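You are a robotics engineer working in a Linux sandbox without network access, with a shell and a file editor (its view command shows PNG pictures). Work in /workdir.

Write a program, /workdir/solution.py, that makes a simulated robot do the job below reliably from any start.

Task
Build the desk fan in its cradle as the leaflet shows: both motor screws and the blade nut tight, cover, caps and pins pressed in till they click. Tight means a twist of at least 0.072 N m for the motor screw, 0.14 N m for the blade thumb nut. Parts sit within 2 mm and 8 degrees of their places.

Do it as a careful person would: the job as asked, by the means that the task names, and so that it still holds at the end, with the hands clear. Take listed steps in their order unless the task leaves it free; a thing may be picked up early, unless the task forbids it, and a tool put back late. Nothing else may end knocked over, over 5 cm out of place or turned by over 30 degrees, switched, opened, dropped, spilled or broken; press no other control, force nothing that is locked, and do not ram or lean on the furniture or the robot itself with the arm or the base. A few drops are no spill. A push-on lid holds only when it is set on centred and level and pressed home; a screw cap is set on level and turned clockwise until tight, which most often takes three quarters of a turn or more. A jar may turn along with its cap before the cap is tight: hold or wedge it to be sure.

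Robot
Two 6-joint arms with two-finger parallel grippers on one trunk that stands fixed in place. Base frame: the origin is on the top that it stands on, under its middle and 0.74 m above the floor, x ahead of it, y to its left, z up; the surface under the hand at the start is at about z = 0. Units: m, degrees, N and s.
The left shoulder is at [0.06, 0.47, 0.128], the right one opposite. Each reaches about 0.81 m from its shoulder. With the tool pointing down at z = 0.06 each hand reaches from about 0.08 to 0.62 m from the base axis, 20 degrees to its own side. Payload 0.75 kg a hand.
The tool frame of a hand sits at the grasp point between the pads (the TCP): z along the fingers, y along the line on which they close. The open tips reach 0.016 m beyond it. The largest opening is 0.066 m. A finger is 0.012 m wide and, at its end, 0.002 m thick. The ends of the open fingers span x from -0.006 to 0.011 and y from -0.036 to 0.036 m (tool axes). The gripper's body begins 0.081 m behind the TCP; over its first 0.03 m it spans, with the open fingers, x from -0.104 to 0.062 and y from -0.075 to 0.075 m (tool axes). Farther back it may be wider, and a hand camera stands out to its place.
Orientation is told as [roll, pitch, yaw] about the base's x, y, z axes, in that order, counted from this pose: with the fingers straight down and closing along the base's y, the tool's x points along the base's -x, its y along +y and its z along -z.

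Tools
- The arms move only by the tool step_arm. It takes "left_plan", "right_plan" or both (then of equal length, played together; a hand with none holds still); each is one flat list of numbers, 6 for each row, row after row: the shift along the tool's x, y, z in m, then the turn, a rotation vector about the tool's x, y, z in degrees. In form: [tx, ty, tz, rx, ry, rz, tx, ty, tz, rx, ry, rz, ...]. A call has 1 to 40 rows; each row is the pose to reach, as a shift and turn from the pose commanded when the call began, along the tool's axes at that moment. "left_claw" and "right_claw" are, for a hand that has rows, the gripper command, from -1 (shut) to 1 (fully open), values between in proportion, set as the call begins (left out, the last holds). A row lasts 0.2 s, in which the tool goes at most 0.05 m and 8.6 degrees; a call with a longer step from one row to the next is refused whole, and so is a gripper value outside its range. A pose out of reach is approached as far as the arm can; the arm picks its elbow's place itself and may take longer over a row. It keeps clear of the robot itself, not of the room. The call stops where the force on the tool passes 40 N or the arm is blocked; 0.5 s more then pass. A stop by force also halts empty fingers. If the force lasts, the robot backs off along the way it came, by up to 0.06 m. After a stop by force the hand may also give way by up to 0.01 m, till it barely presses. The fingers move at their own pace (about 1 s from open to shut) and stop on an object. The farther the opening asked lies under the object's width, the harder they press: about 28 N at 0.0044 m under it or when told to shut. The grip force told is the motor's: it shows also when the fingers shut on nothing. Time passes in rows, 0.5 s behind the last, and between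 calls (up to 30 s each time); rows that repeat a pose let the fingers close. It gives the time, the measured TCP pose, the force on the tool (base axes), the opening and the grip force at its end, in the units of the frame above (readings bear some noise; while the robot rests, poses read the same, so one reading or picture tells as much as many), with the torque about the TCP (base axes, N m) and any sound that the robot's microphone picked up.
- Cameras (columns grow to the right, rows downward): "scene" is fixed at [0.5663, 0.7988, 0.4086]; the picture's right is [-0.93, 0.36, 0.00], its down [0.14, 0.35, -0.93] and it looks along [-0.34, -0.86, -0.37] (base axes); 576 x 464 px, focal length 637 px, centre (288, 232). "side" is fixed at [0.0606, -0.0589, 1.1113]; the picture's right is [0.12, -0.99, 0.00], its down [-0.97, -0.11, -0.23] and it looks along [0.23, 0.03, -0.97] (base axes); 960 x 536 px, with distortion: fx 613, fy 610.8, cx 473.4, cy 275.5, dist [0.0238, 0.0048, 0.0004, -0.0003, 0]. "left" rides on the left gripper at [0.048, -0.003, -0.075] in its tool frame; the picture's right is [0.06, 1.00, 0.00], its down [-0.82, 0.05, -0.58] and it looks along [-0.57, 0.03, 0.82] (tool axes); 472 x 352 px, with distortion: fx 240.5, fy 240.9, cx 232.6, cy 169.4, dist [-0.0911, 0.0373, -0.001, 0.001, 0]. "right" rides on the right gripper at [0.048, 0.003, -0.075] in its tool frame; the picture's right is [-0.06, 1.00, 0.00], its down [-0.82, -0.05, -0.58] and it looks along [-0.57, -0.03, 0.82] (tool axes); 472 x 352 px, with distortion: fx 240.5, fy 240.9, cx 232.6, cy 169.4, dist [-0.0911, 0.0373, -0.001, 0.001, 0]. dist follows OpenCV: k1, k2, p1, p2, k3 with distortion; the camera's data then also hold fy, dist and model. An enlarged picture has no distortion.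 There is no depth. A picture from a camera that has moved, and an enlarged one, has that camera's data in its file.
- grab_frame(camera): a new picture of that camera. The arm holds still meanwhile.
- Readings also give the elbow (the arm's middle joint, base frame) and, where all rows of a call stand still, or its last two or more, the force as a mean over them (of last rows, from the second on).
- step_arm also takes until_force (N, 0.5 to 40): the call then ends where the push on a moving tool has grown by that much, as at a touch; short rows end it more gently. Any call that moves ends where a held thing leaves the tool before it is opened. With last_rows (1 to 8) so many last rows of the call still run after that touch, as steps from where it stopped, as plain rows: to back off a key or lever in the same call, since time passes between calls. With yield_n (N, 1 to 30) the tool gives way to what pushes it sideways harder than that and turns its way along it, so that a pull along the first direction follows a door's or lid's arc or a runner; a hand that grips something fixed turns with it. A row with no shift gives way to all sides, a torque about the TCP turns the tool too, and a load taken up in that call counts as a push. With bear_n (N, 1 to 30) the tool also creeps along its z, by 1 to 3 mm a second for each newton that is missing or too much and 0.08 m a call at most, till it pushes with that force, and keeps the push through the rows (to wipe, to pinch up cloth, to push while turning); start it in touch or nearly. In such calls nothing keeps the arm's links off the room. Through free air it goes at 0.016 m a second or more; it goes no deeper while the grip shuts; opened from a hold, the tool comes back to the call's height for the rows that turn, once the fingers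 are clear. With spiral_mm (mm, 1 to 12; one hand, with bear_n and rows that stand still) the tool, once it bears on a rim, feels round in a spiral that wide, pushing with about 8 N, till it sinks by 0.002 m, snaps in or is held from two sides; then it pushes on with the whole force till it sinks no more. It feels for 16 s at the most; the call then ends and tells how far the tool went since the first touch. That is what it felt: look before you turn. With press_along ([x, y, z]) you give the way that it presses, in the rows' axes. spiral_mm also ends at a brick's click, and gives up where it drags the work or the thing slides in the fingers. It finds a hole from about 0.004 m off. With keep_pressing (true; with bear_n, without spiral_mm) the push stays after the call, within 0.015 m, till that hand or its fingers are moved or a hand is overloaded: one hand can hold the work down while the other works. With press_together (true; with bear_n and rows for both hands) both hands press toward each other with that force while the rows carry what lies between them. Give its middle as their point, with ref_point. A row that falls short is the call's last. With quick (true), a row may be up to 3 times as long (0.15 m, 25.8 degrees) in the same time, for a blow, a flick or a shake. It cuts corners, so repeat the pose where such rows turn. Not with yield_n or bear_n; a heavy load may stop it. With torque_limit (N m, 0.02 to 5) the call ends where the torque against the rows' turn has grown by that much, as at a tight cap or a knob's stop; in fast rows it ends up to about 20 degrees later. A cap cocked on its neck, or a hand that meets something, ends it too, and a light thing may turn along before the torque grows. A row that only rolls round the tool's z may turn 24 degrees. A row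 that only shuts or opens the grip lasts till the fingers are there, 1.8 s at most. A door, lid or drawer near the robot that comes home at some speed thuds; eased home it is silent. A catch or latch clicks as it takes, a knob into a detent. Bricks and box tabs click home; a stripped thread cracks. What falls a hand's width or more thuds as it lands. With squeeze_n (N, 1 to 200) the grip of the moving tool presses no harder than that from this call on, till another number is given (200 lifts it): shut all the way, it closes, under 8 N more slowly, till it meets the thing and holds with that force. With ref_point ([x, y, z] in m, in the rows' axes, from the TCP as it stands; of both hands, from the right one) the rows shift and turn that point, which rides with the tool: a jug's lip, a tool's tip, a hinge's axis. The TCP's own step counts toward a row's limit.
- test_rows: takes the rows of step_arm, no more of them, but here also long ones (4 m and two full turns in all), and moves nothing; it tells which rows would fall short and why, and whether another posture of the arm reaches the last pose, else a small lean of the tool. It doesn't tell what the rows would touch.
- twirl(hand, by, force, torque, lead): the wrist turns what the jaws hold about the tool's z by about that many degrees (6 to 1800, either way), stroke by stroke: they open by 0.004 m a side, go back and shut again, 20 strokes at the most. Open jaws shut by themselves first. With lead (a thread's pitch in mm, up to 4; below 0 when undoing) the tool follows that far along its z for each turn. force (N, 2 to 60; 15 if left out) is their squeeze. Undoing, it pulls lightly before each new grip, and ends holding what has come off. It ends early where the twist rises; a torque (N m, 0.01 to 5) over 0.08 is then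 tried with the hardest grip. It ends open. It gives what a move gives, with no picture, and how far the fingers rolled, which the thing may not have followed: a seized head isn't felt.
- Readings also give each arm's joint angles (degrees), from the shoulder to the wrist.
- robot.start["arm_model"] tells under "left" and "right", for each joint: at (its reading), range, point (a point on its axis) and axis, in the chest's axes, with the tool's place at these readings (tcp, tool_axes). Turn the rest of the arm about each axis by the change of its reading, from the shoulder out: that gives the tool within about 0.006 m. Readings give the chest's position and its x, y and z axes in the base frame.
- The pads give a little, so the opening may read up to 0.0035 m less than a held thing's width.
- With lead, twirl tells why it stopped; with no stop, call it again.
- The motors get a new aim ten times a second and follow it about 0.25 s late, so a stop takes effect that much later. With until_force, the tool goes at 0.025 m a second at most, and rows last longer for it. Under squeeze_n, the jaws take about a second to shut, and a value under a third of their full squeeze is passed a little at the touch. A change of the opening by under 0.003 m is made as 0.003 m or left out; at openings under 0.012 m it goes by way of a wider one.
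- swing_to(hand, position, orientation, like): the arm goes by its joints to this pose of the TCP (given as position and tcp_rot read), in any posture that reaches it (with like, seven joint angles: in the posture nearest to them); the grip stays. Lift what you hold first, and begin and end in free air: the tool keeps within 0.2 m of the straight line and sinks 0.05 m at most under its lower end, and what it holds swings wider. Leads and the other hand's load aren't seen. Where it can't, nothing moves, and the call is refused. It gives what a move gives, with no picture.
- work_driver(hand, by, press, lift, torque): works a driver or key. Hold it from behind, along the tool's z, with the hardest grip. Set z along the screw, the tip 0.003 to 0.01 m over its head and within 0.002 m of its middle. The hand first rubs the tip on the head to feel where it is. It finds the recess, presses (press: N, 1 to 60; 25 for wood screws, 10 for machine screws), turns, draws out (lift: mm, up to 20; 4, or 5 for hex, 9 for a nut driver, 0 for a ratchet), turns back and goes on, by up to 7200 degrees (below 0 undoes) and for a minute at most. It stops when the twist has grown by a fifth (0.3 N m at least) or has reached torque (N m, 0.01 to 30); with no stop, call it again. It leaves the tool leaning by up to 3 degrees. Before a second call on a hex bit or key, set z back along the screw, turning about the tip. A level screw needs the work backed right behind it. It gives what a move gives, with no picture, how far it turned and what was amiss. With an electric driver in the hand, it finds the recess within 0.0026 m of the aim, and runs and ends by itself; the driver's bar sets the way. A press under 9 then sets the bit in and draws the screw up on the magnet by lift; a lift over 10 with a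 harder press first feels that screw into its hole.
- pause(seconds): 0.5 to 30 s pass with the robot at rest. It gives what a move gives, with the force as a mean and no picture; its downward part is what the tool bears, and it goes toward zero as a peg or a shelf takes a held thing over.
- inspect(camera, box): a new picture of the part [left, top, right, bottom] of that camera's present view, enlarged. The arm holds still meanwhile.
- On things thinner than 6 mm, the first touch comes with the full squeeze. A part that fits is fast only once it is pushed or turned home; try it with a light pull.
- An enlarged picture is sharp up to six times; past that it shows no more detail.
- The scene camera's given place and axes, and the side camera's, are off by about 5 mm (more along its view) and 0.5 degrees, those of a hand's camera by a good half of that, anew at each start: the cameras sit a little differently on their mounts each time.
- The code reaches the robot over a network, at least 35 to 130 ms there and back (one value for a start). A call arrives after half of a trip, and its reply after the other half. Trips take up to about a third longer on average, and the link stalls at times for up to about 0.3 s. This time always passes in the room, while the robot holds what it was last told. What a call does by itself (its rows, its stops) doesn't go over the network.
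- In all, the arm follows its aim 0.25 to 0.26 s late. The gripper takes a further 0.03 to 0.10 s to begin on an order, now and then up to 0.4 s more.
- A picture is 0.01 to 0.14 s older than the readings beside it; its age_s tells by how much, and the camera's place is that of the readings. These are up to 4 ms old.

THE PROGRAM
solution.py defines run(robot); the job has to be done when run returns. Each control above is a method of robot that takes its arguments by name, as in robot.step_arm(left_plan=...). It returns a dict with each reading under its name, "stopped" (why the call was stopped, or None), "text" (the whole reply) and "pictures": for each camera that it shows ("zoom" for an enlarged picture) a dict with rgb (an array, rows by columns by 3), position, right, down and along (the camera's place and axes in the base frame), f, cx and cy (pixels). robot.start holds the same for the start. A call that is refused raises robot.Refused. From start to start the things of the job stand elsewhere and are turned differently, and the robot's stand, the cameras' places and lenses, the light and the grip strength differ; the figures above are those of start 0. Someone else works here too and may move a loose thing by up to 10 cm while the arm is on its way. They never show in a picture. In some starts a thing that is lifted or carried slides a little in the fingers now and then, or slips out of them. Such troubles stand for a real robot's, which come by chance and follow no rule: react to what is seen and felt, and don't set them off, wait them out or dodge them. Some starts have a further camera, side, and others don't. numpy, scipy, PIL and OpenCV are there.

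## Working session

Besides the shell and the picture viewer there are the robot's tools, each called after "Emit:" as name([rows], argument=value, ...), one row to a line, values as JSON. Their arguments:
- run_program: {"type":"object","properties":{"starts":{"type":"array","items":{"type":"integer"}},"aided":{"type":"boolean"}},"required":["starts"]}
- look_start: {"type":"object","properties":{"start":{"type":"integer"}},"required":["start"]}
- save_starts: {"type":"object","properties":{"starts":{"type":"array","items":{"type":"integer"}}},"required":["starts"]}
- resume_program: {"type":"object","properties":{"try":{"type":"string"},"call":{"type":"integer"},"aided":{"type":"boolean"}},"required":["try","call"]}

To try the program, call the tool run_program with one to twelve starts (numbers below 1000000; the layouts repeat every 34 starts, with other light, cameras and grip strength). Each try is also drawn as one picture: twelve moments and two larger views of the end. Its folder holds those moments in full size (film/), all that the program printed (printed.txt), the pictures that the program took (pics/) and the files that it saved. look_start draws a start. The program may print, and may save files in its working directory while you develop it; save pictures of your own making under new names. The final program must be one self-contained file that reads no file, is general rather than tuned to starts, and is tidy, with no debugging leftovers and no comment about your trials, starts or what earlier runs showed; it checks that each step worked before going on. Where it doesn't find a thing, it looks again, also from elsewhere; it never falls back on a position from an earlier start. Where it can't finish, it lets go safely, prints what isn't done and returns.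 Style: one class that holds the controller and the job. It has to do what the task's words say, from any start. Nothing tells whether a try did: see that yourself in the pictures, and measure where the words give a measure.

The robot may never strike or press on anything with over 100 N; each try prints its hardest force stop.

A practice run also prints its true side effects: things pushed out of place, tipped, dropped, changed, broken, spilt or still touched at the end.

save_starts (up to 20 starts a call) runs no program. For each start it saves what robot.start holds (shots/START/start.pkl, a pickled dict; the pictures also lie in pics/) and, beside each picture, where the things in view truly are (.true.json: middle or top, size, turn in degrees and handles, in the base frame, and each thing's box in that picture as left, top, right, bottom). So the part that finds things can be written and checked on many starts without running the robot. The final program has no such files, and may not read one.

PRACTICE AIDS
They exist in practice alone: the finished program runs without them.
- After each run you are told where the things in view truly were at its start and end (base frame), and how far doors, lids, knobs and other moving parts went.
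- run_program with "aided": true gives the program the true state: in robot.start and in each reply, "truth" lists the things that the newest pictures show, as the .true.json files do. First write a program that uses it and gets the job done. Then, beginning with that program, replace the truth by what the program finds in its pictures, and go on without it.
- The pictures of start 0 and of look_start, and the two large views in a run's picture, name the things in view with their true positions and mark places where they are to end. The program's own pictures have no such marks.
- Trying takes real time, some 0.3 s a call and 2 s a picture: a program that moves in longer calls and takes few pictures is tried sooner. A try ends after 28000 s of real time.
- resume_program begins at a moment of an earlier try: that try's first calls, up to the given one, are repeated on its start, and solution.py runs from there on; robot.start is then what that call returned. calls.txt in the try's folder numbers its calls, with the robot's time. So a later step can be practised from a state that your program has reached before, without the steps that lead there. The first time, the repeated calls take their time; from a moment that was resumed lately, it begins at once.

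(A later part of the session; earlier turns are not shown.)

```bash
cd /workdir; cat src/00_head.py src/10_models.py src/12_parts.py src/15_tables.py
```

```text
"""Builds the desk fan in its cradle, in the order of the leaflet.

The arms' readings are too rough for the fits, so every grasp and every
insertion is steered by the hand cameras: edge models of the parts are fitted
to enlarged pictures, which gives the pose of the target and of the held part
relative to the fingers.

Poses are 4 x 4 matrices in metres. Part drawings are in millimetres.
"""
import contextlib
import itertools
from types import SimpleNamespace

import cv2
import numpy as np
from scipy.spatial.transform import Rotation

MM, DEG = 1e-3, np.pi / 180
UNITS = np.array([MM, MM, MM, DEG, DEG, DEG])
DOWN = np.diag([-1.0, 1.0, -1.0, 1.0])


# ---------------------------------------------------------------- geometry

def shift(x=0.0, y=0.0, z=0.0):
    pose = np.eye(4)
    pose[:3, 3] = x, y, z
    return pose


def turn(x=0.0, y=0.0, z=0.0):
    """The turn by a rotation vector in degrees."""
    return motion(np.radians([0, 0, 0, x, y, z]))


def motion(step):
    """The pose of a shift (m) and a rotation vector (rad)."""
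    pose = shift(*step[:3])
    pose[:3, :3] = cv2.Rodrigues(np.array(step[3:], float))[0]
    return pose


def step_of(pose):
    return np.r_[pose[:3, 3], Rotation.from_matrix(pose[:3, :3]).as_rotvec()]


def inverse(pose):
    back = np.eye(4)
    back[:3, :3] = pose[:3, :3].T
    back[:3, 3] = -pose[:3, :3].T @ pose[:3, 3]
    return back


def apply(pose, points):
    return np.asarray(points) @ pose[:3, :3].T + pose[:3, 3]


def norm(vectors):
    return np.linalg.norm(vectors, axis=-1)


def unit(vectors):
    return vectors / np.maximum(norm(vectors), 1e-12)[..., None]


def heading(pose):
    return np.degrees(np.arctan2(pose[1, 0], pose[0, 0]))


def tilt(pose):
    return np.degrees(np.arccos(np.clip(pose[2, 2], -1, 1)))


def lying(x, y, yaw=0.0, z=0.0):
    return shift(x, y, z) @ turn(z=yaw)


def lie(part, height, lean):
    """The pose of a part with its middle that high (mm) and its axis tilted that far."""
    return shift(z=height * MM) @ turn(y=lean) @ shift(*-part.model.middle)


def belly_down(pose):
    """The pose spun about its z till its x points as far up as it can."""
    return pose @ turn(z=np.degrees(np.arctan2(pose[2, 1], pose[2, 0])))


def raised(pose, height):
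    return shift(z=height) @ pose


def blend(start, end, share):
    return start @ motion(step_of(inverse(start) @ end) * share)


def hinge(axis, angles):
    poses = np.tile(np.eye(4), np.shape(angles) + (1, 1))
    a, b = (axis + 1) % 3, (axis + 2) % 3
    poses[..., a, a] = poses[..., b, b] = np.cos(angles)
    poses[..., b, a], poses[..., a, b] = np.sin(angles), -np.sin(angles)
    return poses


# -------------------------------------------------------------------- arms
# Joint angles are in radians and count the same way round for both arms.

AXES, CRANK = (2, 1, 1, 0, 1, 0), 0.05955
LINKS = (shift(), shift(), shift(CRANK, 0, 0.3) @ turn(y=-90), shift(0.3), shift(), shift())
FLANGE = shift(0.1997) @ turn(y=90)
LOWEST = np.radians([-150, -60, 20, -150, 14, -166])
HIGHEST = np.radians([150, 66, 165, 150, 120, 166])


def chain(base, angles):
    """The frames of the six joints and of the tool, for one or many postures."""
    frames, frame = [], base
    for link, axis, angle in zip(LINKS, AXES, np.moveaxis(np.asarray(angles), -1, 0)):
        frame = frame @ link @ hinge(axis, angle)
        frames.append(frame)
    return np.stack(frames + [frame @ FLANGE], -3)


def jacobian(frames, point):
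    axes = frames[np.arange(6), :3, AXES]
    return np.r_[np.cross(axes, point - frames[:6, :3, 3]).T, axes.T]


def posture(base, pose):
    """The joint angles that reach the tool pose, or None."""
    wrist = inverse(base) @ pose @ inverse(FLANGE)
    (x, y, z), upper = wrist[:3, 3], np.hypot(CRANK, 0.3)
    cosine = (x * x + y * y + z * z - upper ** 2 - 0.09) / (0.6 * upper)
    if abs(cosine) > 1:
        return None
    bend, crank, waist = np.arccos(cosine), np.arctan2(CRANK, 0.3), np.arctan2(y, x)
    lift = np.arctan2(np.hypot(x, y), z) - np.arctan2(0.3 * np.sin(bend), upper + 0.3 * cosine)
    rest = hinge(1, np.pi / 2 - lift - bend) @ hinge(2, -waist) @ wrist
    angles = np.array([waist, lift - crank, bend + crank, np.arctan2(rest[1, 0], -rest[2, 0]),
                       np.arccos(np.clip(rest[0, 0], -1, 1)), np.arctan2(rest[0, 1], rest[0, 2])])
    return angles if (angles > LOWEST).all() and (angles < HIGHEST).all() else None


# ------------------------------------------------------------ part drawings
# A tint is the mix of red, green and blue in which a face stands out from
# what lies beyond its edge.

LIGHT, DARK = (0.3, 0.4, 0.3), (-0.3, -0.4, -0.3)
GREEN, ORANGE, TEAL = (-1, 1, 0), (0.7, -0.35, -0.35), (-1, 0.5, 0.5)
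BRASS, ROSY, BLUE = (0.7, 0.3, -1), (1, 0, 0), (-0.7, -0.3, 1)
ANY = (0, 0, 0)


def disc(r, x=0.0, y=0.0):
    a = np.linspace(0, 2 * np.pi, 72, endpoint=False)
    return np.c_[x + r * np.cos(a), y + r * np.sin(a)]


def oblong(x0, x1, y0, y1, r=0.0):
    x0, x1, y0, y1 = min(x0, x1), max(x0, x1), min(y0, y1), max(y0, y1)
    arcs = np.split(disc(r), 4)
    corners = [(x1 - r, y1 - r), (x0 + r, y1 - r), (x0 + r, y0 + r), (x1 - r, y0 + r)]
    return np.vstack([np.vstack([arcs[i], arcs[(i + 1) % 4][:1]]) + c for i, c in enumerate(corners)])


def drawing(step, faces=(), tubes=(), lines=(), floor=0.0):
    """An edge model with a relief map that tells what the part hides.

    faces: (height, tint, outline, holes...), seen from above; no tint, no edges.
    tubes: (start, end, start radius, end radius, tint), seen by their outlines.
    lines: (tint, points...), with the face on their left.
    floor: the height under which the faces hide nothing.
    """
    lines = list(lines)
    for z, tint, outline, *holes in faces:
        if tint is not None:
            lines += [rim(tint, z, loop) for loop in [outline] + [hole[::-1] for hole in holes]]
    points, tangents, tints = [np.zeros((0, 3))], [np.zeros((0, 3))], []
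    for tint, *path in lines:
        path = np.array(path, float)
        run = np.r_[0, np.cumsum(norm(np.diff(path, axis=0)))]
        count = max(int(round(run[-1] / step)), 2)
        at = (np.arange(count) + 0.5) * run[-1] / count
        piece = np.searchsorted(run, at) - 1
        along = unit(path[piece + 1] - path[piece])
        points.append(path[piece] + along * (at - run[piece])[:, None])
        tangents.append(along)
        tints += [tint] * count
    relief = np.full((800, 800), -np.inf, np.float16)
    for z, _, *loops in sorted(faces, key=lambda face: face[0]):
        mask = np.zeros(relief.shape, np.uint8)
        cv2.fillPoly(mask, [np.round((loop * 2 + 400) * 16).astype(np.int32) for loop in loops], 1, shift=4)
        relief[cv2.erode(mask, np.ones((3, 3), np.uint8)) > 0] = z * MM
    tubes = [(np.array(a) * MM, np.array(b) * MM, ra * MM, rb * MM, tint) for a, b, ra, rb, tint in tubes]
    points = np.vstack(points) * MM
    return SimpleNamespace(points=points, tangents=np.vstack(tangents), tints=np.array(tints, float).reshape(-1, 3),
                           tubes=tubes, relief=relief, step=step * MM, floor=floor * MM,
                           top=max(float(relief.max()), 0.0), doubt=0.3 * MM / np.ptp(points, axis=0).max(),
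                           middle=np.array([0, 0, (points[:, 2].min() + points[:, 2].max()) / 2]))


def post(r, z0, z1, tint, x=0.0, y=0.0):
    return (x, y, z0), (x, y, z1), r, r, tint


def rim(tint, z, loop):
    return (tint, *np.c_[np.vstack([loop, loop[:1]]), np.full(len(loop) + 1, z)])


def round_about(points, count):
    """Copies of the points, turned evenly about z."""
    points = np.array(points, float)
    return [points @ turn(z=360 * i / count)[:points.shape[1], :points.shape[1]].T for i in range(count)]


CORNERS = list(itertools.product((1, -1), repeat=2))


def cradle_drawing():
    faces, tubes, lines = [(8, LIGHT, oblong(-79.5, 79.5, -111.5, 111.5)), (5.8, LIGHT, oblong(116.9, 149.2, -118, 118))], [], []
    for a, b in CORNERS:
        bracket = np.array([(77.65, 68.4), (77.65, 106.8), (40.4, 106.8), (40.4, 99.95), (70.8, 99.95), (70.8, 68.4)]) * (a, b)
        faces += [(8, DARK, bracket[::a * b]), (17, None, bracket)]
        lines.append((DARK, *np.c_[bracket[:3], [24.2] * 3][::a * b]))
    for y in range(-100, 101, 40):
        faces += [(30, None, disc(6.8, 133.05, y)), (5.8, DARK, disc(6.8, 133.05, y))]
        tubes.append(post(6.8, 5.8, 30, DARK, 133.05, y))
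    return drawing(2.5, faces, tubes, lines)


def housing_drawing():
    shell = oblong(-70, 70, -99, 99, 6)
    faces = [(46, LIGHT, shell, oblong(-66.8, 66.8, -37.8, 95.7, 1), oblong(-66.8, 66.8, -95.7, -41, 1)),
             (0.9, GREEN, shell), (39, None, oblong(-69, 69, -98, -39)),
             (38.2, LIGHT, disc(66.6, 0, 29), disc(64.15, 0, 29)), (15.1, LIGHT, disc(17.3, 0, 29), disc(15, 0, 29))]
    faces += [(46, LIGHT, disc(7.5, 58 * a, 29 + 58 * b), disc(3.5, 58 * a, 29 + 58 * b)) for a, b in CORNERS]
    faces += [(22.2, LIGHT, disc(6.1, x, 29), disc(2.8, x, 29)) for x in (26, -26)]
    return drawing(1.5, faces)


def motor_drawing():
    ear = disc(7.2, 26)[np.r_[-22:23]]
    faces = [(24.3, ANY, disc(13.2)), (24.3, None, disc(14)), (27.1, BRASS, disc(5.9)), (46, None, disc(3)), (0, DARK, disc(14))]
    lines = []
    for s in (1, -1):
        faces.append((21.4, None, s * np.vstack([(10, -9.1), (20, -7.1), ear, (20, 7.1), (10, 9.1)]), disc(3.3, 26 * s)))
        lines += [(LIGHT, *np.c_[s * ear, [21.4] * len(ear)]), rim(LIGHT, 21.4, disc(3.3, 26 * s)[::-1]),
                  (LIGHT, (12 * s, -9.1 * s, 21.4), (20 * s, -7.1 * s, 21.4)),
                  (LIGHT, (20 * s, 7.1 * s, 21.4), (12 * s, 9.1 * s, 21.4))]
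    return drawing(1, faces, [post(3, 29, 44, ANY)], lines)


def tipped_motor_drawing():
    tubes = [post(14, 1.3, 23.7, ANY), post(3, 27.4, 45.5, ANY), post(5.7, 24.3, 27.4, BRASS)]
    return drawing(1, (), tubes, [rim(ANY, z, disc(r)) for z, r in ((1.3, 14.1), (5, 14), (24.2, 13.6), (27.4, 5.7), (45.5, 2.9))])


def screw_drawing():
    rims = [rim(ANY, z, disc(r)) for z, r in ((17, 2.85), (17, 3.6), (15.7, 4.5), (12.9, 4.5), (0.8, 2.4))]
    return drawing(0.5, (), [post(4.5, 12.9, 15.7, ANY), post(2.48, 0.8, 12.9, ANY)], rims)


def rotor_drawing():
    blade = [(27, -17, 1.6), (49.2, -22.2, 1.6), (59.2, -14.7, 1.6), (59.9, 11.9, 10), (51.2, 16.9, 10), (13, 0.6, 10)]
    lines = [(LIGHT, *edge) for edge in round_about(blade, 5) + round_about(np.c_[disc(13)[1:11], [10] * 10], 5)]
    faces = [(6, None, face) for face in round_about([(13, -4), (56, 0), (59.9, 11.9), (51.2, 16.9), (13, 0.6)], 5)]
    return drawing(1.5, faces + [(10, None, disc(13))], (), lines + [rim(LIGHT, 10, disc(3)[::-1])])


def nut_drawing():
    a = np.linspace(0, 2 * np.pi, 120, endpoint=False)
    lobes = (12.4 + 0.58 * np.cos(10 * a))[:, None] * np.c_[np.cos(a), np.sin(a)]
    return drawing(1, [(14, ORANGE, lobes), (2.5, ORANGE, lobes)], [post(12.8, 2.5, 14, ORANGE)])


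def battery_drawing():
    return drawing(1.5, [(18, ROSY, oblong(-20.1, 20.1, -8.2, 8.2)), (17.5, None, oblong(-32.5, 32.5, -9.2, 9.2))],
                   [((-30, y, 9), (30, y, 9), 9.2, 9.2, TEAL) for y in (9.2, -9.2)])


def board_drawing():
    faces = [(1.6, GREEN, oblong(-22, 22, -17, 17), disc(1.9, 16), disc(1.9, -16)), (11, (1, -0.5, 0.5), disc(8.2)), (28, None, disc(2.9))]
    return drawing(1, faces, [post(2.9, 12, 25, BRASS)], [rim(BRASS, 28, disc(1.6))])


def cover_drawing():
    shell = oblong(-70, 70, -28.5, 28.5, 6)
    return drawing(1.5, [(19, LIGHT, shell, disc(4.2, 38, -1.6)), (6, LIGHT, shell)])


def wheel_drawing():
    return drawing(1, [(13, ANY, disc(12.7)), (10, None, disc(14.2)), (0, ANY, disc(14.1))], [post(13.9, 0, 11, ANY)])


def guard_drawing():
    shell = oblong(-70, 70, -70, 70, 6)
    return drawing(1.5, [(19, LIGHT, shell, disc(64.1), *[disc(4.4, 58.2 * a, 58.2 * b) for a, b in CORNERS]),
                         (6, LIGHT, shell), (19, None, disc(65)), (28.2, LIGHT, disc(20.1), disc(16.5))])


def pin_drawing():
    tubes = [post(6.45, 23.5, 30.5, ANY), post(2.7, 2.6, 23.5, ANY), ((0, 0, 0), (0, 0, 2.6), 1.4, 2.7, ANY)]
    return drawing(0.8, (), tubes, [rim(ANY, 32, disc(5.4)), rim(ANY, 23.5, disc(6.45)), rim(ANY, 0, disc(1.4))])


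def hub_drawing():
    pale = (0, 0.3, 0.7)
    return drawing(1.2, [(9.2, ORANGE, disc(19.1)), (5.8, ORANGE, disc(19.1))], (),
                   [rim(pale, 11, disc(11.4)), rim(pale, 11, disc(10.6)[::-1])])


def driver_drawing():
    """The electric driver, from the tip of its bit."""
    cross = np.vstack(round_about([(5, -1.2), (5, 1.2), (1.2, 1.2)], 4))
    pad = [(-20.3, y, z) for y, z in ((13, 126.1), (13, 190.3), (-13, 190.3), (-13, 126.1), (13, 126.1))]
    tubes = [post(5.9, 123, 210, BLUE, 14.6 * a, 14.8 * b) for a, b in CORNERS] + [post(3.3, 28, 58, ANY)]
    lines = [rim(LIGHT, 220.8, cross), (BLUE, *pad), (ANY, *np.c_[disc(3.2)[24:49], [13.3] * 25]), (ANY, (0, 0, 0), (0, 0, 0.1))]
    return drawing(2, [(216, None, oblong(-19.8, 19.8, -20.2, 20.2, 5.5))], tubes, lines, 116)


def part(name, model, blocks, fold, level, hold, width, spare=16, closings=None, lies=(), holds=()):
    """A kind of part, with its origin in the middle of its underside.

    blocks: the room it takes, as in BENCH. fold: how often it repeats in a full turn (0: round).
    level: the height of its plainest edges as it lies on the bench.
    hold: where the fingers' ends go; width: how wide it is there; spare: how much wider they open.
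    closings: the turns about z of the line on which they close, from y.
    lies: for a part with a head and a shank, how it may lie: the height of its middle and the tilt of its axis.
    holds: how it is then held, the first way to fit it and all to move it about: how far along its axis, the width there,
    how far under the axis (above it, the fingers close lengthwise), their greatest lean toward its top, the cost.
    """
    balls = [np.c_[model.points, np.full(len(model.points), MM)][::max(len(model.points) // 70, 1)]]
    balls += [np.linspace((*a, ra), (*b, rb), 4) for a, b, ra, rb, _ in model.tubes]
    balls = np.vstack(balls)
    return SimpleNamespace(name=name, model=model, blocks=np.array(blocks, float), balls=balls, fold=fold, level=level,
                           radius=(norm(balls[:, :2]) + balls[:, 3]).max(),
                           hold=np.array(hold) * MM, width=width * MM, spare=spare * MM, lies=lies, holds=holds,
                           closings=np.arange(0, 360, 15) if closings is None else closings)


def round_block(r, top):
    return 0, 0, 0, r, r, r, top


CRADLE = cradle_drawing()
LEAFLET = drawing(5, (), (), [(LIGHT, (85, 210, 152), (0, 210, 5), (0, -210, 5), (85, -210, 152))])
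WHIRL = drawing(5, [(10, LIGHT, disc(61))])
ACROSS = (0, 180)
HOUSING = part("housing", housing_drawing(), [(0, 0, 0, 70, 99, 6, 46)], 1, 43, (0, 29, 6.5), 34.6,
               closings=(0, 180, 20, 160, 200, 340, 40, 140, 220, 320))
# Once the housing is in the cradle, the fingers may go between its walls.
HOLLOW = np.array([(0, 0, 0, 70, 99, 6, 3), (0, -68.5, 0, 69, 29.5, 0, 39), (0, 29, 0, 17.3, 17.3, 17.3, 15)]
                  + [(x, 0, 0, 1.6, 97, 0, 46) for x in (68.4, -68.4)] + [(0, y, 0, 68, 1.6, 0, 46) for y in (97.4, -39.4, -97.4)]
                  + [(58 * a, 29 + 58 * b, 0, 9, 9, 9, 46) for a, b in CORNERS] + [(x, 29, 0, 6, 6, 6, 22) for x in (26, -26)]
                  + [(x, 29 + y, 30 * i, 1.4, 18, 0, 38) for i, (x, y) in enumerate(disc(65)[::6])])
MOTOR = part("motor", motor_drawing(), [round_block(14, 27), (0, 0, 0, 33.2, 7.2, 7, 21.4), round_block(3, 46)], 2, 23,
             (0, 0, 14.5), 28, closings=(0, 180, 12, 168, 192, 348))
TIPPED_MOTOR = part("tipped motor", tipped_motor_drawing(), [round_block(14, 46)], 0, 14, (0, 0, 37), 6, 12,
                    lies=[(14, 90), (22, 90)], holds=[(38, 6, 4, 50, 0), (9, 28, 3, 10, 3)])
SCREW = part("motor screw", screw_drawing(), [round_block(4.5, 17)], 0, 4, (0, 0, 12.5), 9, 10,
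             lies=[(3.7, 80), (11.7, 80), (8.1, 180)], holds=[(14.3, 9, 3, 50, 0)])
BLADES = [(*apply(turn(z=yaw), (x, y, 0))[:2], yaw, length, width, 4, 10) for yaw in range(0, 360, 72)
          for x, y, length, width in ((49, -2.5, 11, 19.5), (29, -4, 10, 13))]
ROTOR = part("rotor", rotor_drawing(), [round_block(20, 10), *BLADES], 5, 6, (0, 0, 6), 26, 6)
NUT = part("blade nut", nut_drawing(), [round_block(13, 14)], 10, 13, (0, 0, 4), 25.5, closings=np.arange(0, 360, 18))
BATTERY = part("battery", battery_drawing(), [(0, 0, 0, 33, 18.5, 6, 18)], 2, 13, (0, 0, 5.5), 37, closings=ACROSS)
BOARD = part("speed board", board_drawing(), [(0, 0, 0, 22, 17, 0, 13), round_block(3, 28)], 2, 3,
             (0, 0, 4.5), 16.4, 12)
COVER = part("battery cover", cover_drawing(), [(0, 0, 0, 70, 28.5, 6, 19)], 1, 19, (0, 0, 9), 57, 9, ACROSS)
WHEEL = part("speed wheel cap", wheel_drawing(), [round_block(14, 13)], 0, 11, (0, 0, 4), 27.6)
GUARD = part("front guard", guard_drawing(), [(0, 0, 0, 70, 70, 6, 19), round_block(20, 28)], 4, 21, (0, 0, 21.5), 40)
PIN = part("push pin", pin_drawing(), [round_block(6.5, 32)], 0, 5, (0, 0, 27), 12.9, 10,
           lies=[(5, 80), (13, 80), (8, 97), (11, 63), (16, 180)],
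           holds=[(27, 12.9, 4.5, 50, 0), (27, 12.9, 2, 50, 3), (18, 5.4, 3.5, 50, 2), (10, 5.4, 2.5, 50, 4),
                  (5.5, 5.4, 2, 50, 6), (27.6, 9, -2.3, 50, 5)])
HUB = part("hub cap", hub_drawing(), [round_block(19.1, 11)], 0, 10, (0, 0, 4), 38.2)
DRIVER = part("electric driver", driver_drawing(), [(0, 0, 0, 21, 21, 5, 220)], 1, 220, (0, 0, 157), 42, 24)

# A finger as a wedge of half spaces (x, y from the pad outward, z | limit), a little oversize.
FINGER_WEDGE = np.array([[1, 0, 0.39, 0.0158], [-1, 0, 0.39, 0.0100], [0, -1, -0.02, -0.0002],
                         [0, 1, 0.42, 0.0100], [0, 1, 0, 0.028], [1, 0, 0, 0.032], [0, 0, 1, 0.0172],
                         [0, 0, -1, 0.09]])
# The robot as balls (frame, x, y, z, radius in mm); a finger's y counts from its pad.
BODY = np.array([(1, 0, 0, z, 55) for z in (110, 180, 250, 300)] + [(2, 0, 0, 0, 55)]
                + [(2, x, 0, 0, 40) for x in range(60, 301, 48)] + [(6, 0, 0, z, 42) for z in (-160, -120)]
                + [(6, x, y, -86, 20) for x in (-8, 8) for y in range(-60, 61, 24)]
                + [(6, 51, 0, -74, 19), (6, 35, 0, -100, 22), (6, -55, 0, -135, 32)]
                + [(6, x, y, z, 22) for x, z in ((-98, -113), (-76, -116), (-92, -138)) for y in (-10, 10)], float)
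FINGER = np.array([(x, 1 + 0.28 * back, 15 - back, 1 + 0.19 * back) for back in (0, 3, 7, 12, 19, 28, 40, 55, 70)
                   for x in np.linspace(-1.9 - 0.21 * back, 6.9 + 0.12 * back, 3)])
# How far (degrees) friction lets each joint trail its aim.
PLAY = np.radians([0.1, 0.65, 0.3, 0.13, 0.15, 0.13])
STIFFNESS = np.array([80, 265, 227, 10, 37, 10])
FINGER_ENDS, OPEN = np.array([3, 0, 16]) * MM, 66 * MM
# Nearer than this to the axis of its waist, an arm's wrist can't be steered.
WRIST_OUT = 0.085
PARKED = np.radians([-50, -18, 112, 0, 80, 0])
# How far (mm, degrees) an arm's stand, its joint zeros and its camera may be off.
DOUBT = np.r_[np.array([60, 60, 2, 0.5, 0.5, 1.2]) * UNITS, np.radians([0.01, 0.4, 0.4, 3, 2.5, 2.5]),
              np.array([3, 3, 3.5, 0.25, 0.25, 0.25]) * UNITS]

# The bench round the cradle as blocks: x, y, yaw, half length, half width, corner radius, top (mm).
BENCH = {
    "back wall": [(925, 0, 0, 500, 1500, 0, 2000)],
    "side wall": [(0, -1097, 0, 1500, 500, 0, 2000)],
    "leaflet": [(400, 0, 0, 250 - 25 * i, 270, 0, 45 * (i + 1)) for i in range(6)],
    "spares": [(359, 456, 0, 63, 143, 0, 44)],
    "stand": [(37.5, 423.5, 0, 98, 36, 0, 70), (78, 425, 0, 18, 18, 18, 205)],
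    "plate": [(0, 0, 0, 79.5, 111.5, 0, 8)],
    "brackets": [(x * a, y * b, 0, dx, dy, 0, 24.2) for a in (1, -1) for b in (1, -1)
                 for x, y, dx, dy in ((74.2, 87.6, 3.5, 19.2), (59, 103.4, 18.6, 3.5))],
    "rack": [(133, 0, 0, 16, 118, 0, 6)] + [(133, y, 0, 7, 7, 7, 38 if y > 50 else 32) for y in range(-100, 101, 40)],
}
FAN = np.array([(0, 0, 0, 70, 99, 6, 75)], float)
# Round its own base the robot refuses to take a hand into this block.
KEEP_OUT = np.array([(0, 0, 0, 100, 81, 49, 85)], float)
# Where a screw's tip is in each post of the rack.
POSTS = np.array([(133.05, y, 21) for y in range(100, -101, -40)]) * MM
# The costs of a grasp below which no other is sought, and above which it is taken only if there is no better way.
EASY, AWKWARD = 12, 22
RING = np.c_[disc(0.015)[::9], np.zeros(8)]
BENCH_TOP = SimpleNamespace(part=None, pose=shift())
AREA = (-330, 400), (-600, 520)
SPOTS = [(x, y) for i, y in enumerate((0.4, 0.23, 0.07, -0.1, -0.26, -0.4, -0.53))
         for x in (-0.23, -0.07, 0.11, 0.28)[::(-1) ** i]
         if not (x > 0.2 and abs(y) < 0.15 or x < 0 and y > 0.3 or x < -0.2 and y < -0.3)] + [(-0.18, -0.52)]


class Trouble(Exception):
    """A step didn't work out."""
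```

```bash
cd /workdir; cat src/20_robot.py src/54_plan.py
```

```text
class FanBuilder:
    def __init__(self, robot):
        self.robot, self.reply = robot, robot.start
        self.random = np.random.default_rng(0)
        self.blocks = {name: np.array(blocks, float) for name, blocks in BENCH.items()}
        self.left, self.right = self.arms = [self.new_arm("left", 1), self.new_arm("right", -1)]
        self.things, self.heard, self.scenes, self.shaft = [], [], {}, None
        self.add_thing(DRIVER, shift(-0.0045, 0.424, 0.006))
        self.note(robot.start)
        self.note_stands()

    def new_arm(self, name, side):
        lens = self.reply["pictures"][name]
        arm = SimpleNamespace(name=name, side=side, stand=shift(0.06, side * 0.47, 0.128), load=None,
                              signs=np.array([-side, 1, 1, -side, 1, -side]), aim=self.told_pose(name),
                              lag=np.array([PLAY, -PLAY]), way=np.zeros(6, int), errors=np.zeros(18), sights=[],
                              size=np.array(lens["rgb"].shape[1::-1]), lens=lens,
                              parked=PARKED * (side, 1, 1, 1, 1, 1), adrift=False)
        arm.told_mount = inverse(arm.aim) @ self.told_camera(lens)
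        arm.base, arm.zeros, arm.mount = self.geometry(arm, arm.errors)
        return arm

    # -------------------------------------------------------------- readings

    def told_pose(self, name):
        pose = shift(*self.reply[name + "_position"])
        pose[:3, :3] = Rotation.from_euler("xyz", self.reply[name + "_tcp_rot"], degrees=True).as_matrix()
        return pose @ DOWN

    @staticmethod
    def told_camera(shot):
        pose = shift(*shot["position"])
        pose[:3, :3] = Rotation.from_matrix(np.c_[shot["right"], shot["down"], shot["along"]]).as_matrix()
        return pose

    @staticmethod
    def geometry(arm, errors):
        """The shoulder's pose in the cradle's frame, the joint zeros and the camera's mount."""
        return shift(-0.293, 0.02) @ arm.stand @ motion(errors[:6]), errors[6:12], arm.told_mount @ motion(errors[12:])

    def told_angles(self, arm, pose):
        """The read joint angles, sharpened by a read tool pose."""
        angles = np.radians(np.delete(self.reply[arm.name + "_joint angles"], 2)) * arm.signs
        frames = chain(arm.stand, angles)
        miss = np.r_[pose[:3, 3] - frames[6, :3, 3], step_of(pose @ inverse(frames[6]))[3:]]
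        weight = np.array([20, 20, 20, 3, 3, 3])
        rows = np.r_[jacobian(frames, pose[:3, 3]) * weight[:, None], np.eye(6)]
        return angles + np.linalg.lstsq(rows, np.r_[miss * weight, np.zeros(6)], rcond=None)[0]

    def note(self, reply):
        self.reply = reply
        self.heard.append(reply.get("heard") or "")
        for arm in self.arms:
            arm.read = self.told_angles(arm, self.told_pose(arm.name))
            arm.width = reply[arm.name + "_width"]
        return reply

    def note_stands(self):
        middle = (self.left.base[:2, 3] + self.right.base[:2, 3]) / 2 / MM
        self.blocks["pole"] = np.array([(middle[0] - 60, middle[1], 0, 58, 58, 58, 40),
                                        (middle[0] - 70, middle[1], 0, 40, 30, 10, 2000)])
        for arm in self.arms:
            x, y = arm.base[:2, 3] / MM
            self.blocks[arm.name + " base"] = np.array([(x, y, 0, 104, 104, 90, 25), (x, y, 0, 72, 72, 72, 160),
                                                        (x - 140, y, 0, 60, 50, 0, 90)])

    @staticmethod
    def angles(arm):
        return arm.read + arm.zeros

    def tool(self, arm):
        """Where the tool truly is, in the cradle's frame."""
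        return chain(arm.base, self.angles(arm))[6]

    def other(self, arm):
        return self.right if arm is self.left else self.left

    # ------------------------------------------------------------ clearances

    def balls(self, arm, angles, width, load):
        """Centres (posture, ball) and radii of the arm's body, then its fingers, then its load."""
        fingers = np.vstack([(FINGER * MM + (0, width / 2, 0, 0)) * (1, side, 1, 1) for side in (1, -1)])
        balls = [BODY[:, 1:] * MM, fingers]
        if load is not None:
            balls.append(np.c_[apply(load.pose, load.part.balls[:, :3]), load.part.balls[:, 3]])
        balls = np.vstack(balls)
        owners = np.r_[BODY[:, 0], np.full(len(balls) - len(BODY), 6)].astype(int)
        frames = chain(arm.base, np.atleast_2d(angles))[:, owners]
        return np.einsum("nbij,bj->nbi", frames[..., :3, :3], balls[:, :3]) + frames[..., :3, 3], balls[:, 3]

    def gaps(self, centres, ignore=(), blocks=None):
        """The distance from each point to the nearest block."""
        if blocks is None:
            blocks = np.vstack([blocks for name, blocks in self.blocks.items() if name not in ignore])
        x, y, yaw, length, width, corner, top = (blocks * (MM, MM, DEG, MM, MM, MM, MM)).T
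        dx, dy = centres[..., :1] - x, centres[..., 1:2] - y
        u = np.abs(dx * np.cos(yaw) + dy * np.sin(yaw)) - length + corner
        v = np.abs(dy * np.cos(yaw) - dx * np.sin(yaw)) - width + corner
        beside = np.hypot(np.maximum(u, 0), np.maximum(v, 0)) + np.minimum(np.maximum(u, v), 0) - corner
        above = centres[..., 2:] - top
        inside = np.minimum(np.maximum(beside, above), 0)
        return (np.hypot(np.maximum(beside, 0), np.maximum(above, 0)) + inside).min(-1)

    def clearance(self, arm, angles, width=None, load=None, touching=None, alone=False):
        """For each posture the least gaps of the arm's body and of its fingers with their load.

        touching: the blocks that fingers and load may touch, as they then may the table.
        """
        width = arm.width if width is None else width
        centres, radii = self.balls(arm, angles, width, load)
        count = len(BODY)
        body = np.minimum(self.gaps(centres[:, :count]), centres[:, :count, 2])
        tips = self.gaps(centres[:, count:], touching or ())
        gaps = np.c_[body, np.minimum(tips, centres[:, count:, 2]) if touching is None else tips] - radii
        hand, upper = slice(11, None), slice(0, 3)
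        own = norm(centres[:, hand, None] - centres[:, None, upper]) - radii[hand, None] - radii[upper]
        gaps[:, hand] = np.minimum(gaps[:, hand], own.min(2))
        if norm(centres[:, count, :2] - arm.base[:2, 3]).min() < 0.25:
            told = self.balls(arm, angles - arm.zeros, width, None)[0][:, hand] - (*arm.base[:2, 3], 0)
            barred = (self.gaps(told, blocks=KEEP_OUT) - radii[hand][:told.shape[1]]).min(1)
            gaps[:, 1] = np.minimum(gaps[:, 1], barred)
        if not alone:
            mate = self.other(arm)
            others, sizes = self.balls(mate, self.angles(mate), mate.width, mate.load)
            near = norm(others[0, :, None] - centres[:, 13]).min(1) < 0.5
            if near.any():
                apart = norm(centres[:, :, None] - others[0, near]) - sizes[near] - radii[:, None]
                gaps = np.minimum(gaps, apart.min(2) - 8 * MM)
        frames = chain(arm.base, np.atleast_2d(angles))
        gaps[:, 0] = ((frames[:, 4, :3, 3] - frames[:, 0, :3, 3]) * frames[:, 0, :3, 0]).sum(1) - WRIST_OUT
        return gaps[:, :count].min(1), gaps[:, count:].min(1)

    def room(self, arm, angles, **options):
        return np.minimum(*self.clearance(arm, angles, load=arm.load, **options))

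    # ---------------------------------------------------------------- moving

    @staticmethod
    def spread_out(arm, corners, stride):
        """Postures along the joint-space path, at most a stride (m, or 3 rad per m) apart."""
        path = [corners[0]]
        for start, end in zip(corners, corners[1:]):
            tools = chain(arm.base, np.linspace(start, end, 9))[:, 6]
            turns = norm(np.diff(tools[:, :3, :3], axis=0).reshape(8, 9)) / np.sqrt(2)
            longest = max(norm(np.diff(tools[:, :3, 3], axis=0)).max(), turns.max() / 3, np.abs(end - start).max() / 32)
            path += list(np.linspace(start, end, int(8 * longest / stride) + 2)[1:])

    def route(self, arm, goal, margin=18 * MM):
        """The corners of a free joint-space path to the goal."""
        start = self.angles(arm)
        ends = self.room(arm, [start, goal])

        def free(corners):
            path = self.spread_out(arm, corners, 0.02)
            away = [np.abs(path - end).max(1) * 0.08 for end in (start, goal)]
            needed = np.minimum(margin, np.minimum(ends[0] + away[0], ends[1] + away[1]) - 2 * MM)
            return (self.room(arm, path) > needed).all()

        def lifted(angles, height):
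            higher = posture(arm.base, raised(chain(arm.base, angles)[6], height))
            return angles - (0, height * 2, 0, 0, 0, 0) if higher is None else higher

        if free([start, goal]):
            return [start, goal]
        hubs = np.array([lifted(end, height) for end in (start, goal) for height in (0.04, 0.1, 0.18)])
        centres = np.vstack([hubs, hubs[[1, 4]].mean(0), start, goal, arm.parked])
        outward, inward, tried = [], [], set()
        for spread in (0.1, 0.15, 0.2, 0.3, 0.4, 0.5, 0.6):
            hubs = hubs[self.room(arm, hubs) > min(margin, ends.min() + 5 * MM)]
            outward += [tuple(hub) for hub in hubs if free([start, hub])]
            inward += [tuple(hub) for hub in hubs if free([hub, goal])]
            ways = [np.array([start, *pair, goal]) for pair in set(itertools.product(outward, inward)) - tried]
            for way in sorted(ways, key=lambda way: norm(np.diff(way, axis=0)).sum())[:40]:
                tried.add((tuple(way[1]), tuple(way[2])))
                if free(way[1:3]):
                    return way
            hubs = np.clip(self.random.normal(np.tile(centres, (3, 1)), spread), LOWEST, HIGHEST)
        raise Trouble(f"no free way for the {arm.name} arm")

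    def step(self, arm, rows, **options):
        try:
            reply = self.note(self.robot.step_arm(**{arm.name + "_plan": rows}, **options))
        except self.robot.Refused as refusal:
            raise Trouble(f"a move was refused: {refusal}") from refusal
        if reply["stopped"] or "out of reach" in reply["text"]:
            self.halt(reply["stopped"] or f"the {arm.name} arm fell short")

    def halt(self, reason):
        for arm in self.arms:
            arm.aim, arm.adrift = self.told_pose(arm.name), True
        raise Trouble(reason)

    def anchor(self, arm):
        """Makes the robot's aim known again after a stop, by a swing to where the arm is."""
        orientation = Rotation.from_matrix((arm.aim @ DOWN)[:3, :3]).as_euler("xyz", degrees=True)
        with contextlib.suppress(self.robot.Refused):
            reply = self.robot.swing_to(hand=arm.name, position=arm.aim[:3, 3].tolist(), orientation=orientation.tolist(),
                                        like=list(self.reply[arm.name + "_joint angles"]))
            arm.adrift = bool(self.note(reply)["stopped"])

    def send(self, arm, poses, **options):
        """Commands the poses, given as the robot reads them, one to a row."""
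        if arm.adrift:
            self.anchor(arm)
        while poses:
            rows = [step_of(inverse(arm.aim) @ pose) / (1, 1, 1, DEG, DEG, DEG) for pose in poses[:40]]
            rows = list(itertools.takewhile(lambda row: norm(row[3:]) < 165, rows))
            self.step(arm, np.ravel(rows).tolist(), **options)
            arm.aim, poses = poses[len(rows) - 1], poses[len(rows):]

    def aim_at(self, arm, aims, **options):
        """Commands the joint angles, given as the robot reads them."""
        poses = [arm.aim]
        for pose in chain(arm.stand, aims)[:, 6]:
            step = step_of(inverse(poses[-1]) @ pose)
            count = int(max(norm(step[:3]) / 0.049, norm(step[3:]) / (8.5 * DEG))) + 1
            poses += [blend(poses[-1], pose, (i + 1) / count) for i in range(count)]
        self.send(arm, poses[1:], **options)

    def drive(self, arm, path, push=0.0, rest=0, learn=True, **options):
        """Runs through the postures, each joint aimed ahead by what friction holds it back."""
        aims, before = [], self.angles(arm)
        for angles in path:
            change = angles - before
            arm.way = np.where(np.abs(change) > 0.08 * DEG, change > 0, arm.way).astype(int)
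            aims.append(angles - arm.zeros - arm.lag[arm.way, range(6)])
            before = np.where(np.abs(change) > 0.08 * DEG, angles, before)
        aims[-1] = aims[-1] + push
        self.aim_at(arm, aims + aims[-1:] * rest, **options)
        if np.abs(self.angles(arm) - path[-1]).max() > 15 * DEG:
            self.halt(f"the {arm.name} arm didn't follow")
        if learn:
            miss = np.clip(self.angles(arm) - path[-1], -1.2 * DEG, 1.2 * DEG)
            arm.lag[arm.way, range(6)] += 0.55 * miss
            arm.lag[1 - arm.way, range(6)] += 0.25 * miss
            middle, play = arm.lag.mean(0), np.clip((arm.lag[0] - arm.lag[1]) / 2, 0.5 * PLAY, 1.6 * PLAY)
            arm.lag = np.array([middle + play, middle - play])

    def travel(self, arm, pose, rest=1):
        """Takes the tool to the pose through free air."""
        goal = pose if np.ndim(pose) == 1 else posture(arm.base, pose)
        if goal is None:
            raise Trouble(f"out of the {arm.name} arm's reach")
        path = self.spread_out(arm, self.route(arm, goal), 0.04 if arm.load is None else 0.018)
        ease = [path[-1] + (path[-2] - path[-1]) * 0.25] if len(path) > 2 else []
        self.drive(arm, [*path[1:-1], *ease, goal], rest=rest)

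    def line(self, arm, pose, stride):
        start = self.tool(arm)
        step = step_of(inverse(start) @ pose)
        count = int(max(norm(step[:3]), norm(step[3:]) / 4) / stride) + 1
        path = [posture(arm.base, blend(start, pose, (i + 1) / count)) for i in range(count)]
        if path[-1] is None:
            raise Trouble(f"out of the {arm.name} arm's reach")
        return [angles for angles in path if angles is not None]

    def glide(self, arm, pose, stride=0.012, **options):
        """Takes the tool straight to the pose."""
        self.drive(arm, self.line(arm, pose, stride), **options)

    def settle(self, arm, pose, within=0.5, point=FINGER_ENDS, height=1.2, tries=10):
        """Nudges the arm till a point of the tool is that near (mm) to its place, sideways and in height."""
        lag, far = arm.lag.copy(), 0
        for attempt in range(tries + 1):
            miss = (apply(self.tool(arm), point) - apply(pose, point)) / MM
            far = far + 1 if norm(miss) > 6 else 0
            if far > tries // 3:
                arm.lag = lag
                raise Trouble(f"something holds the {arm.name} arm back")
            if norm(miss[:2]) < within and abs(miss[2]) < height or attempt == tries:
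                return norm(miss[:2])
            self.glide(arm, pose, rest=1)

    def roll(self, arm, angle, stride=23, rest=0, sink=0.0, **options):
        """Turns the last joint alone, clockwise as seen from behind; returns how far it trails (degrees)."""
        shares = np.linspace(0, 1, int(abs(angle) / stride) + 2)[1:].tolist() + [1] * rest
        self.send(arm, [arm.aim @ turn(z=angle * share) @ shift(z=sink * share) for share in shares], **options)
        return np.degrees(self.told_angles(arm, arm.aim)[5] - arm.read[5])

    def set_claw(self, arm, width):
        self.step(arm, [0.0] * 6, **{arm.name + "_claw": float(np.clip(2 * width / OPEN - 1, -1, 1))})

    def park(self, arm):
        if np.abs(self.angles(arm) - arm.parked).max() > 4 * DEG:
            self.travel(arm, arm.parked, rest=0)

    def pushing(self, arm, point, force):
        """The joint offsets that make the arm push down at a point with that force."""
        return -force * jacobian(chain(arm.base, self.angles(arm)), point)[2] / STIFFNESS

    def relax(self, arm):
        """Aims the arm at where it is, so that it pushes no more."""
        self.drive(arm, [self.angles(arm)], push=arm.lag[arm.way, range(6)] - arm.lag.mean(0), rest=1, learn=False)

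    def press(self, arm, goal, point, forces, rest=3):
        """Pushes down with each force in turn, keeping the tool plumb with the goal; yields after each.

        point: where it pushes, in the tool's frame. What it yields is how far (mm) that is above its goal.
        """
        def height():
            return apply(self.tool(arm), point)[2] - apply(goal, point)[2]

        trim = np.zeros(6)
        for force in forces:
            plumb = posture(arm.base, raised(goal, height()))
            if plumb is None:
                raise Trouble(f"out of the {arm.name} arm's reach")
            trim = np.clip(trim + 0.7 * (plumb - self.angles(arm)), -1.5 * DEG, 1.5 * DEG)
            push = self.pushing(arm, apply(goal, point), force)
            friction = arm.lag.mean(0) + np.array([0, -1, -1, 0, 0, 0]) * np.sign(push) * PLAY
            self.aim_at(arm, [plumb - arm.zeros - friction + push + trim] * (1 + rest))
            yield height() / MM

    # -------------------------------------------------------------- planning

    @staticmethod
    def grasps(thing, rough, roll=0):
        """The ways to hold a thing, as tool poses in its frame; rough ones only serve to move it about the bench.

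        roll: how far the hand leans to the side of a lying thing.
        """
        part, ways = thing.part, []
        spare = min(part.spare, 7 * MM) if rough else part.spare

        def add(ends, cost=0.0, width=part.width, spare=spare):
            ways.append(SimpleNamespace(pose=ends @ DOWN @ shift(*-FINGER_ENDS), width=width, opening=width + spare,
                                        cost=cost, rough=rough))

        if part is DRIVER:
            add(shift(*part.hold) @ turn(y=-14) @ shift(z=-0.014))
        elif part is ROTOR:
            for gap, closing, lean in itertools.product(range(106, 466, 72), ACROSS, (0, 15, -15, 30, -30)[:5 if rough else 1]):
                add(turn(z=gap) @ shift(5 * MM, 0, part.hold[2]) @ turn(z=closing) @ turn(y=lean))
        elif part is NUT and not rough:
            for closing in part.closings:
                add(shift(*part.hold) @ turn(z=closing) @ shift(-FINGER_ENDS[0]))
        elif part is PIN or part.lies and tilt(thing.pose) > 30:
            slope = tilt(thing.pose)
            skews = range(0, 180, 30) if not 20 < slope < 160 else (0, 22, -22) if rough else (0,)
            leans = range(-50, 51, 10) if slope < 160 else (30, -30)
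            for hold, skew, lean, closing in itertools.product(part.holds[:None if rough else 1], skews, leans, ACROSS):
                along, width, depth, most, cost = hold
                lengthwise, askew = depth < 0, abs(skew) == 22
                centre = shift(z=along * MM) @ turn(y=slope) @ turn(z=skew + 90 * lengthwise) @ turn(x=roll) @ turn(y=lean)
                ends = centre @ shift(0 if lengthwise else -lean / 20 * MM, 0, -depth * MM) @ turn(z=closing)
                if -lean <= most and (not lengthwise or 70 < slope < 100 and abs(lean) <= 20 and skew == roll == 0):
                    add(ends, cost + 2 * askew + abs(roll) / 5, (width + 1.5 * askew) * MM)
        else:
            offsets = {COVER.name: (0, 20, -20, 40, -40, 56, -56), BATTERY.name: (0, 13, -13, 25, -25)}.get(part.name, (0,))
            offsets = offsets if rough else offsets[:3 if part is COVER else 1]
            steepest = 60 if rough and part not in (HOUSING, GUARD) else 40
            rises = (0, 4.5) if rough and part in (NUT, WHEEL, BATTERY) else (0,)
            for closing, lean, offset, rise in itertools.product(part.closings, range(-steepest, steepest + 1, 10), offsets, rises):
                ends = shift(*part.hold) @ turn(z=closing) @ shift(offset * MM, 0, (rise + 3 * abs(np.sin(lean * DEG))) * MM)
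                add(ends @ turn(y=lean), abs(offset) / 8 + rise)
        return ways

    def ease(self, arm, poses, width, touching, brush=0.5):
        """How awkward it is for the arm to take the tool poses; infinite where it can't.

        brush: how deep (mm) the fingers may brush what stands beside them.
        """
        postures = []
        corners = FINGER_ENDS + np.array([(0.005 * a, width / 2 * b, 0) for a, b in CORNERS])
        for pose in poses:
            postures.append(posture(arm.base, pose))
            if postures[-1] is None or apply(pose, corners)[:, 2].min() < -1.5 * MM:
                return np.inf
        body, fingers = (gaps.min() / MM for gaps in self.clearance(arm, postures, width, None, touching, True))
        if body < 8 or fingers < -brush:
            return np.inf
        margins = np.minimum(postures - LOWEST, HIGHEST - postures).min(0) / DEG
        return (np.maximum(1 - margins / (10, 10, 22, 20, 22, 20), 0) ** 2).sum() * 6 \
            + max(1 - body / 30, 0) ** 2 * 3 + max(1 - fingers / 5, 0) ** 2 * 8 + ((180 - tilt(poses[0])) / 17) ** 2

    @staticmethod
    def approach(tool):
        """A tool pose and those on the straight way to it."""
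        return [tool @ shift(z=-back * MM) for back in (0, 8, 17, 28, 50)]

    @staticmethod
    def stale(thing, tool):
        """The cost of a tool pose for being like those that were tried on the thing before."""
        return 12 * sum(norm((tool - old)[:3, :3].ravel()) < 0.3 and norm((tool - old)[:3, 3]) < 0.012 for old in thing.tried)

    def picks(self, thing, rough=False, pose=None, ignore=()):
        """The feasible ways to take the thing up, the easiest first: (cost, arm, grasp)."""
        there = thing if pose is None else SimpleNamespace(part=thing.part, pose=pose)
        picks = []
        for roll in (0, 15, -15) if rough and thing.part.lies else (0,):
            for arm, grasp in itertools.product(self.arms, self.grasps(there, rough, roll)):
                tool = there.pose @ grasp.pose
                poses = [*self.approach(tool), raised(tool, 0.012), raised(tool, 0.025)]
                cost = grasp.cost + self.ease(arm, poses, grasp.opening, [thing.name, *ignore], 1 if rough else 0.5)
                if cost < np.inf:
                    picks.append((cost + self.stale(thing, tool), arm, grasp))
            if any(pick[0] < EASY for pick in picks):
                break
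        return sorted(picks, key=lambda pick: pick[0])

    def plan(self, thing, picks, seats, touching=()):
        """The best way to take the thing to one of the seats, or None."""
        best = None
        for cost, arm, grasp in picks[:80]:
            for seat in seats if best is None or cost < best.cost - 0.1 else ():
                poses = [seat @ grasp.pose, raised(seat @ grasp.pose, 0.045)]
                total = cost + self.ease(arm, poses, grasp.width + 6 * MM, [thing.name, *touching])
                if total < (best.cost if best else np.inf):
                    best = SimpleNamespace(cost=total, arm=arm, grasp=grasp, seat=seat)
        return best

    def free_spots(self, thing):
        """Places on the bare bench with room for the thing, those between the arms first."""
        part = thing.part
        grid = np.array([(x, y, 0) for x in np.arange(-0.2, 0.21, 0.015) for y in np.arange(-0.36, 0.37, 0.015)])
        half = part.blocks[0, 4] * MM if part.fold in (1, 2) else max(part.radius, part.model.middle[2] + 4 * MM)
        room = self.gaps(grid, [thing.name]) - half
        between = (self.left.base[:3, 3] + self.right.base[:3, 3]) / 2 * (1, 1, 0) + (0.14, 0, 0)
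        grid, costs = grid[room > 0.012], (norm(grid - between) + 6 * np.maximum(0.035 - room, 0))[room > 0.012]
        spots = []
        for spot in grid[np.argsort(costs)]:
            if all(norm(spot - other) > 0.045 for other in spots):
                spots.append(spot)
        return spots[:24]

    def rests(self, thing, spot, attitude):
        """The thing's poses at a spot on the bench, turned all ways, that keep clear of the other things."""
        balls, poses = thing.part.balls, [shift(*spot) @ turn(z=yaw) @ attitude for yaw in range(0, 360, 30)]
        return [pose for pose in poses if (self.gaps(apply(pose, balls[:, :3]), [thing.name]) - balls[:, 3]).min() > 7 * MM]

    def plan_aside(self, thing, picks, seats, touching):
        """The best way to put the thing on the bare bench, so that it can go from there to one of the seats."""
        part, attitude, best = thing.part, shift(), (np.inf, None)
        if part.lies:
            attitude = lie(part, 0, -115 if tilt(thing.pose) > 160 else -part.lies[0][1])
            attitude = raised(attitude, -apply(attitude, part.model.points)[:, 2].min())
        for spot in self.free_spots(thing):
            ways = [self.plan(thing, picks, [rest]) for rest in self.rests(thing, spot, attitude)]
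            for way in sorted(filter(None, ways), key=lambda way: way.cost):
                if not seats or tilt(attitude) > 100:
                    return way
                onward = self.plan(thing, self.picks(thing, pose=way.seat), seats, touching)
                cost = onward.cost if onward else 100 + norm(spot[:2] - seats[0][:2, 3])
                if cost < 17:
                    return way
                best = min(best, (cost, way), key=lambda item: item[0])
        return best[1]

    @staticmethod
    def floor_of(thing):
        return max(min(thing.pose[2, 3], apply(thing.pose, thing.part.model.points)[:, 2].min()), 0)

    def pushes(self, thing, yaw):
        """The ways to set shut fingers behind a thing, to push it along the yaw."""
        own, floor = self.blocks[thing.name], self.floor_of(thing)
        aim = own[:4 if thing.part.lies else 1, :2].mean(0) * MM
        # Pushed from its tip, a pin may get up on its head.
        upsets = bool(thing.part.lies) and thing.pose[:3, 2] @ apply(turn(z=yaw), (1, 0, 0)) > 0.6
        for height in (2.5, 8):
            behind = apply(lying(*aim, yaw, floor + height * MM), np.arange(130)[:, None] * (-MM, 0, 0))
            x, y, z = behind[(self.gaps(behind, blocks=own) > 2 * MM).argmax()]
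            for arm, flip, back, aside, gap in itertools.product(self.arms, (90, -90), (0, 15, -15, -30), (0, 20, -20, 40, -40), (4, 12, 24)):
                start = lying(x, y, yaw, z) @ shift(-gap * MM) @ turn(aside, -back) @ turn(z=flip) @ DOWN @ shift(*-FINGER_ENDS)
                cost = height / 3 + gap / 10 + 12 * upsets + self.ease(arm, self.approach(start), 0, [])
                yield SimpleNamespace(cost=cost, arm=arm, start=start, opening=0, gap=gap * MM, pose=thing.pose)

    def pinches(self, thing):
        """The ways to pinch an oblong thing askew, which turns it some way, to drag it."""
        for arm, grasp, skew in itertools.product(self.arms, self.grasps(thing, True), (20, -20, 35, -35)):
            opening = (grasp.opening + 0.016 * np.sin(abs(skew) * DEG)) / np.cos(skew * DEG)
            if thing.part.fold in (1, 2) and opening < OPEN:
                ends = shift(*apply(thing.pose @ grasp.pose, FINGER_ENDS))
                skewed, turned = (ends @ turn(z=skew * share) @ inverse(ends) @ thing.pose for share in (1, 0.7))
                start = skewed @ grasp.pose
                cost = self.ease(arm, self.approach(start), opening, [thing.name], 1.5)
                yield SimpleNamespace(cost=cost, arm=arm, start=start, opening=opening, gap=0, pose=turned)

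    def plan_shove(self, thing):
        """The best way to slide a thing to where it can be taken up, or None."""
        centres, radii = apply(thing.pose, thing.part.balls[:, :3]), thing.part.balls[:, 3]
        pinches, best = list(self.pinches(thing)), None
        for yaw in range(0, 360, 30):
            along, runs = apply(turn(z=yaw), (1, 0, 0)), np.arange(0, 0.1, 0.003)
            sunk = np.array([(radii - self.gaps(centres + along * run, [thing.name])).max() for run in runs])
            under = self.middle(thing) * (1, 1, 0) + (0, 0, max(self.floor_of(thing) - 9 * MM, 0)) + along * runs[:, None]
            borne = (self.gaps(under, [thing.name]) < 0) | (under[:, 2] == 0)
            free = runs[(sunk > max(sunk[0], 0) + MM) | (borne < borne[0])].min(initial=1)
            ways = sorted([*self.pushes(thing, yaw), *pinches], key=lambda way: way.cost)[:20] if free > 0.008 else []
            for run in [run for run in (0.008, 0.015, 0.025, 0.05, 0.09) if run < free]:
                ends = [shift(*along * (run + way.gap)) @ way.start for way in ways]
                costs = []
                for way, end in zip(ways, ends):
                    path = [blend(end, way.start, share) for share in np.arange(0, 1, 0.006 / (run + way.gap))]
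                    costs.append(way.cost + self.stale(thing, way.start) + run / 0.03
                                 + self.ease(way.arm, path + self.approach(end), way.opening, [thing.name], 1.5))
                if min(costs) < (best.cost if best else np.inf):
                    way, end = ways[np.argmin(costs)], ends[np.argmin(costs)]
                    pose = shift(*along * run) @ way.pose
                    cost = min(costs) + min((pick[0] for pick in self.picks(thing, True, pose)), default=100)
                    if cost < (best.cost if best else np.inf):
                        best = SimpleNamespace(**{**vars(way), "cost": cost, "end": end, "pose": pose})
        return best
```

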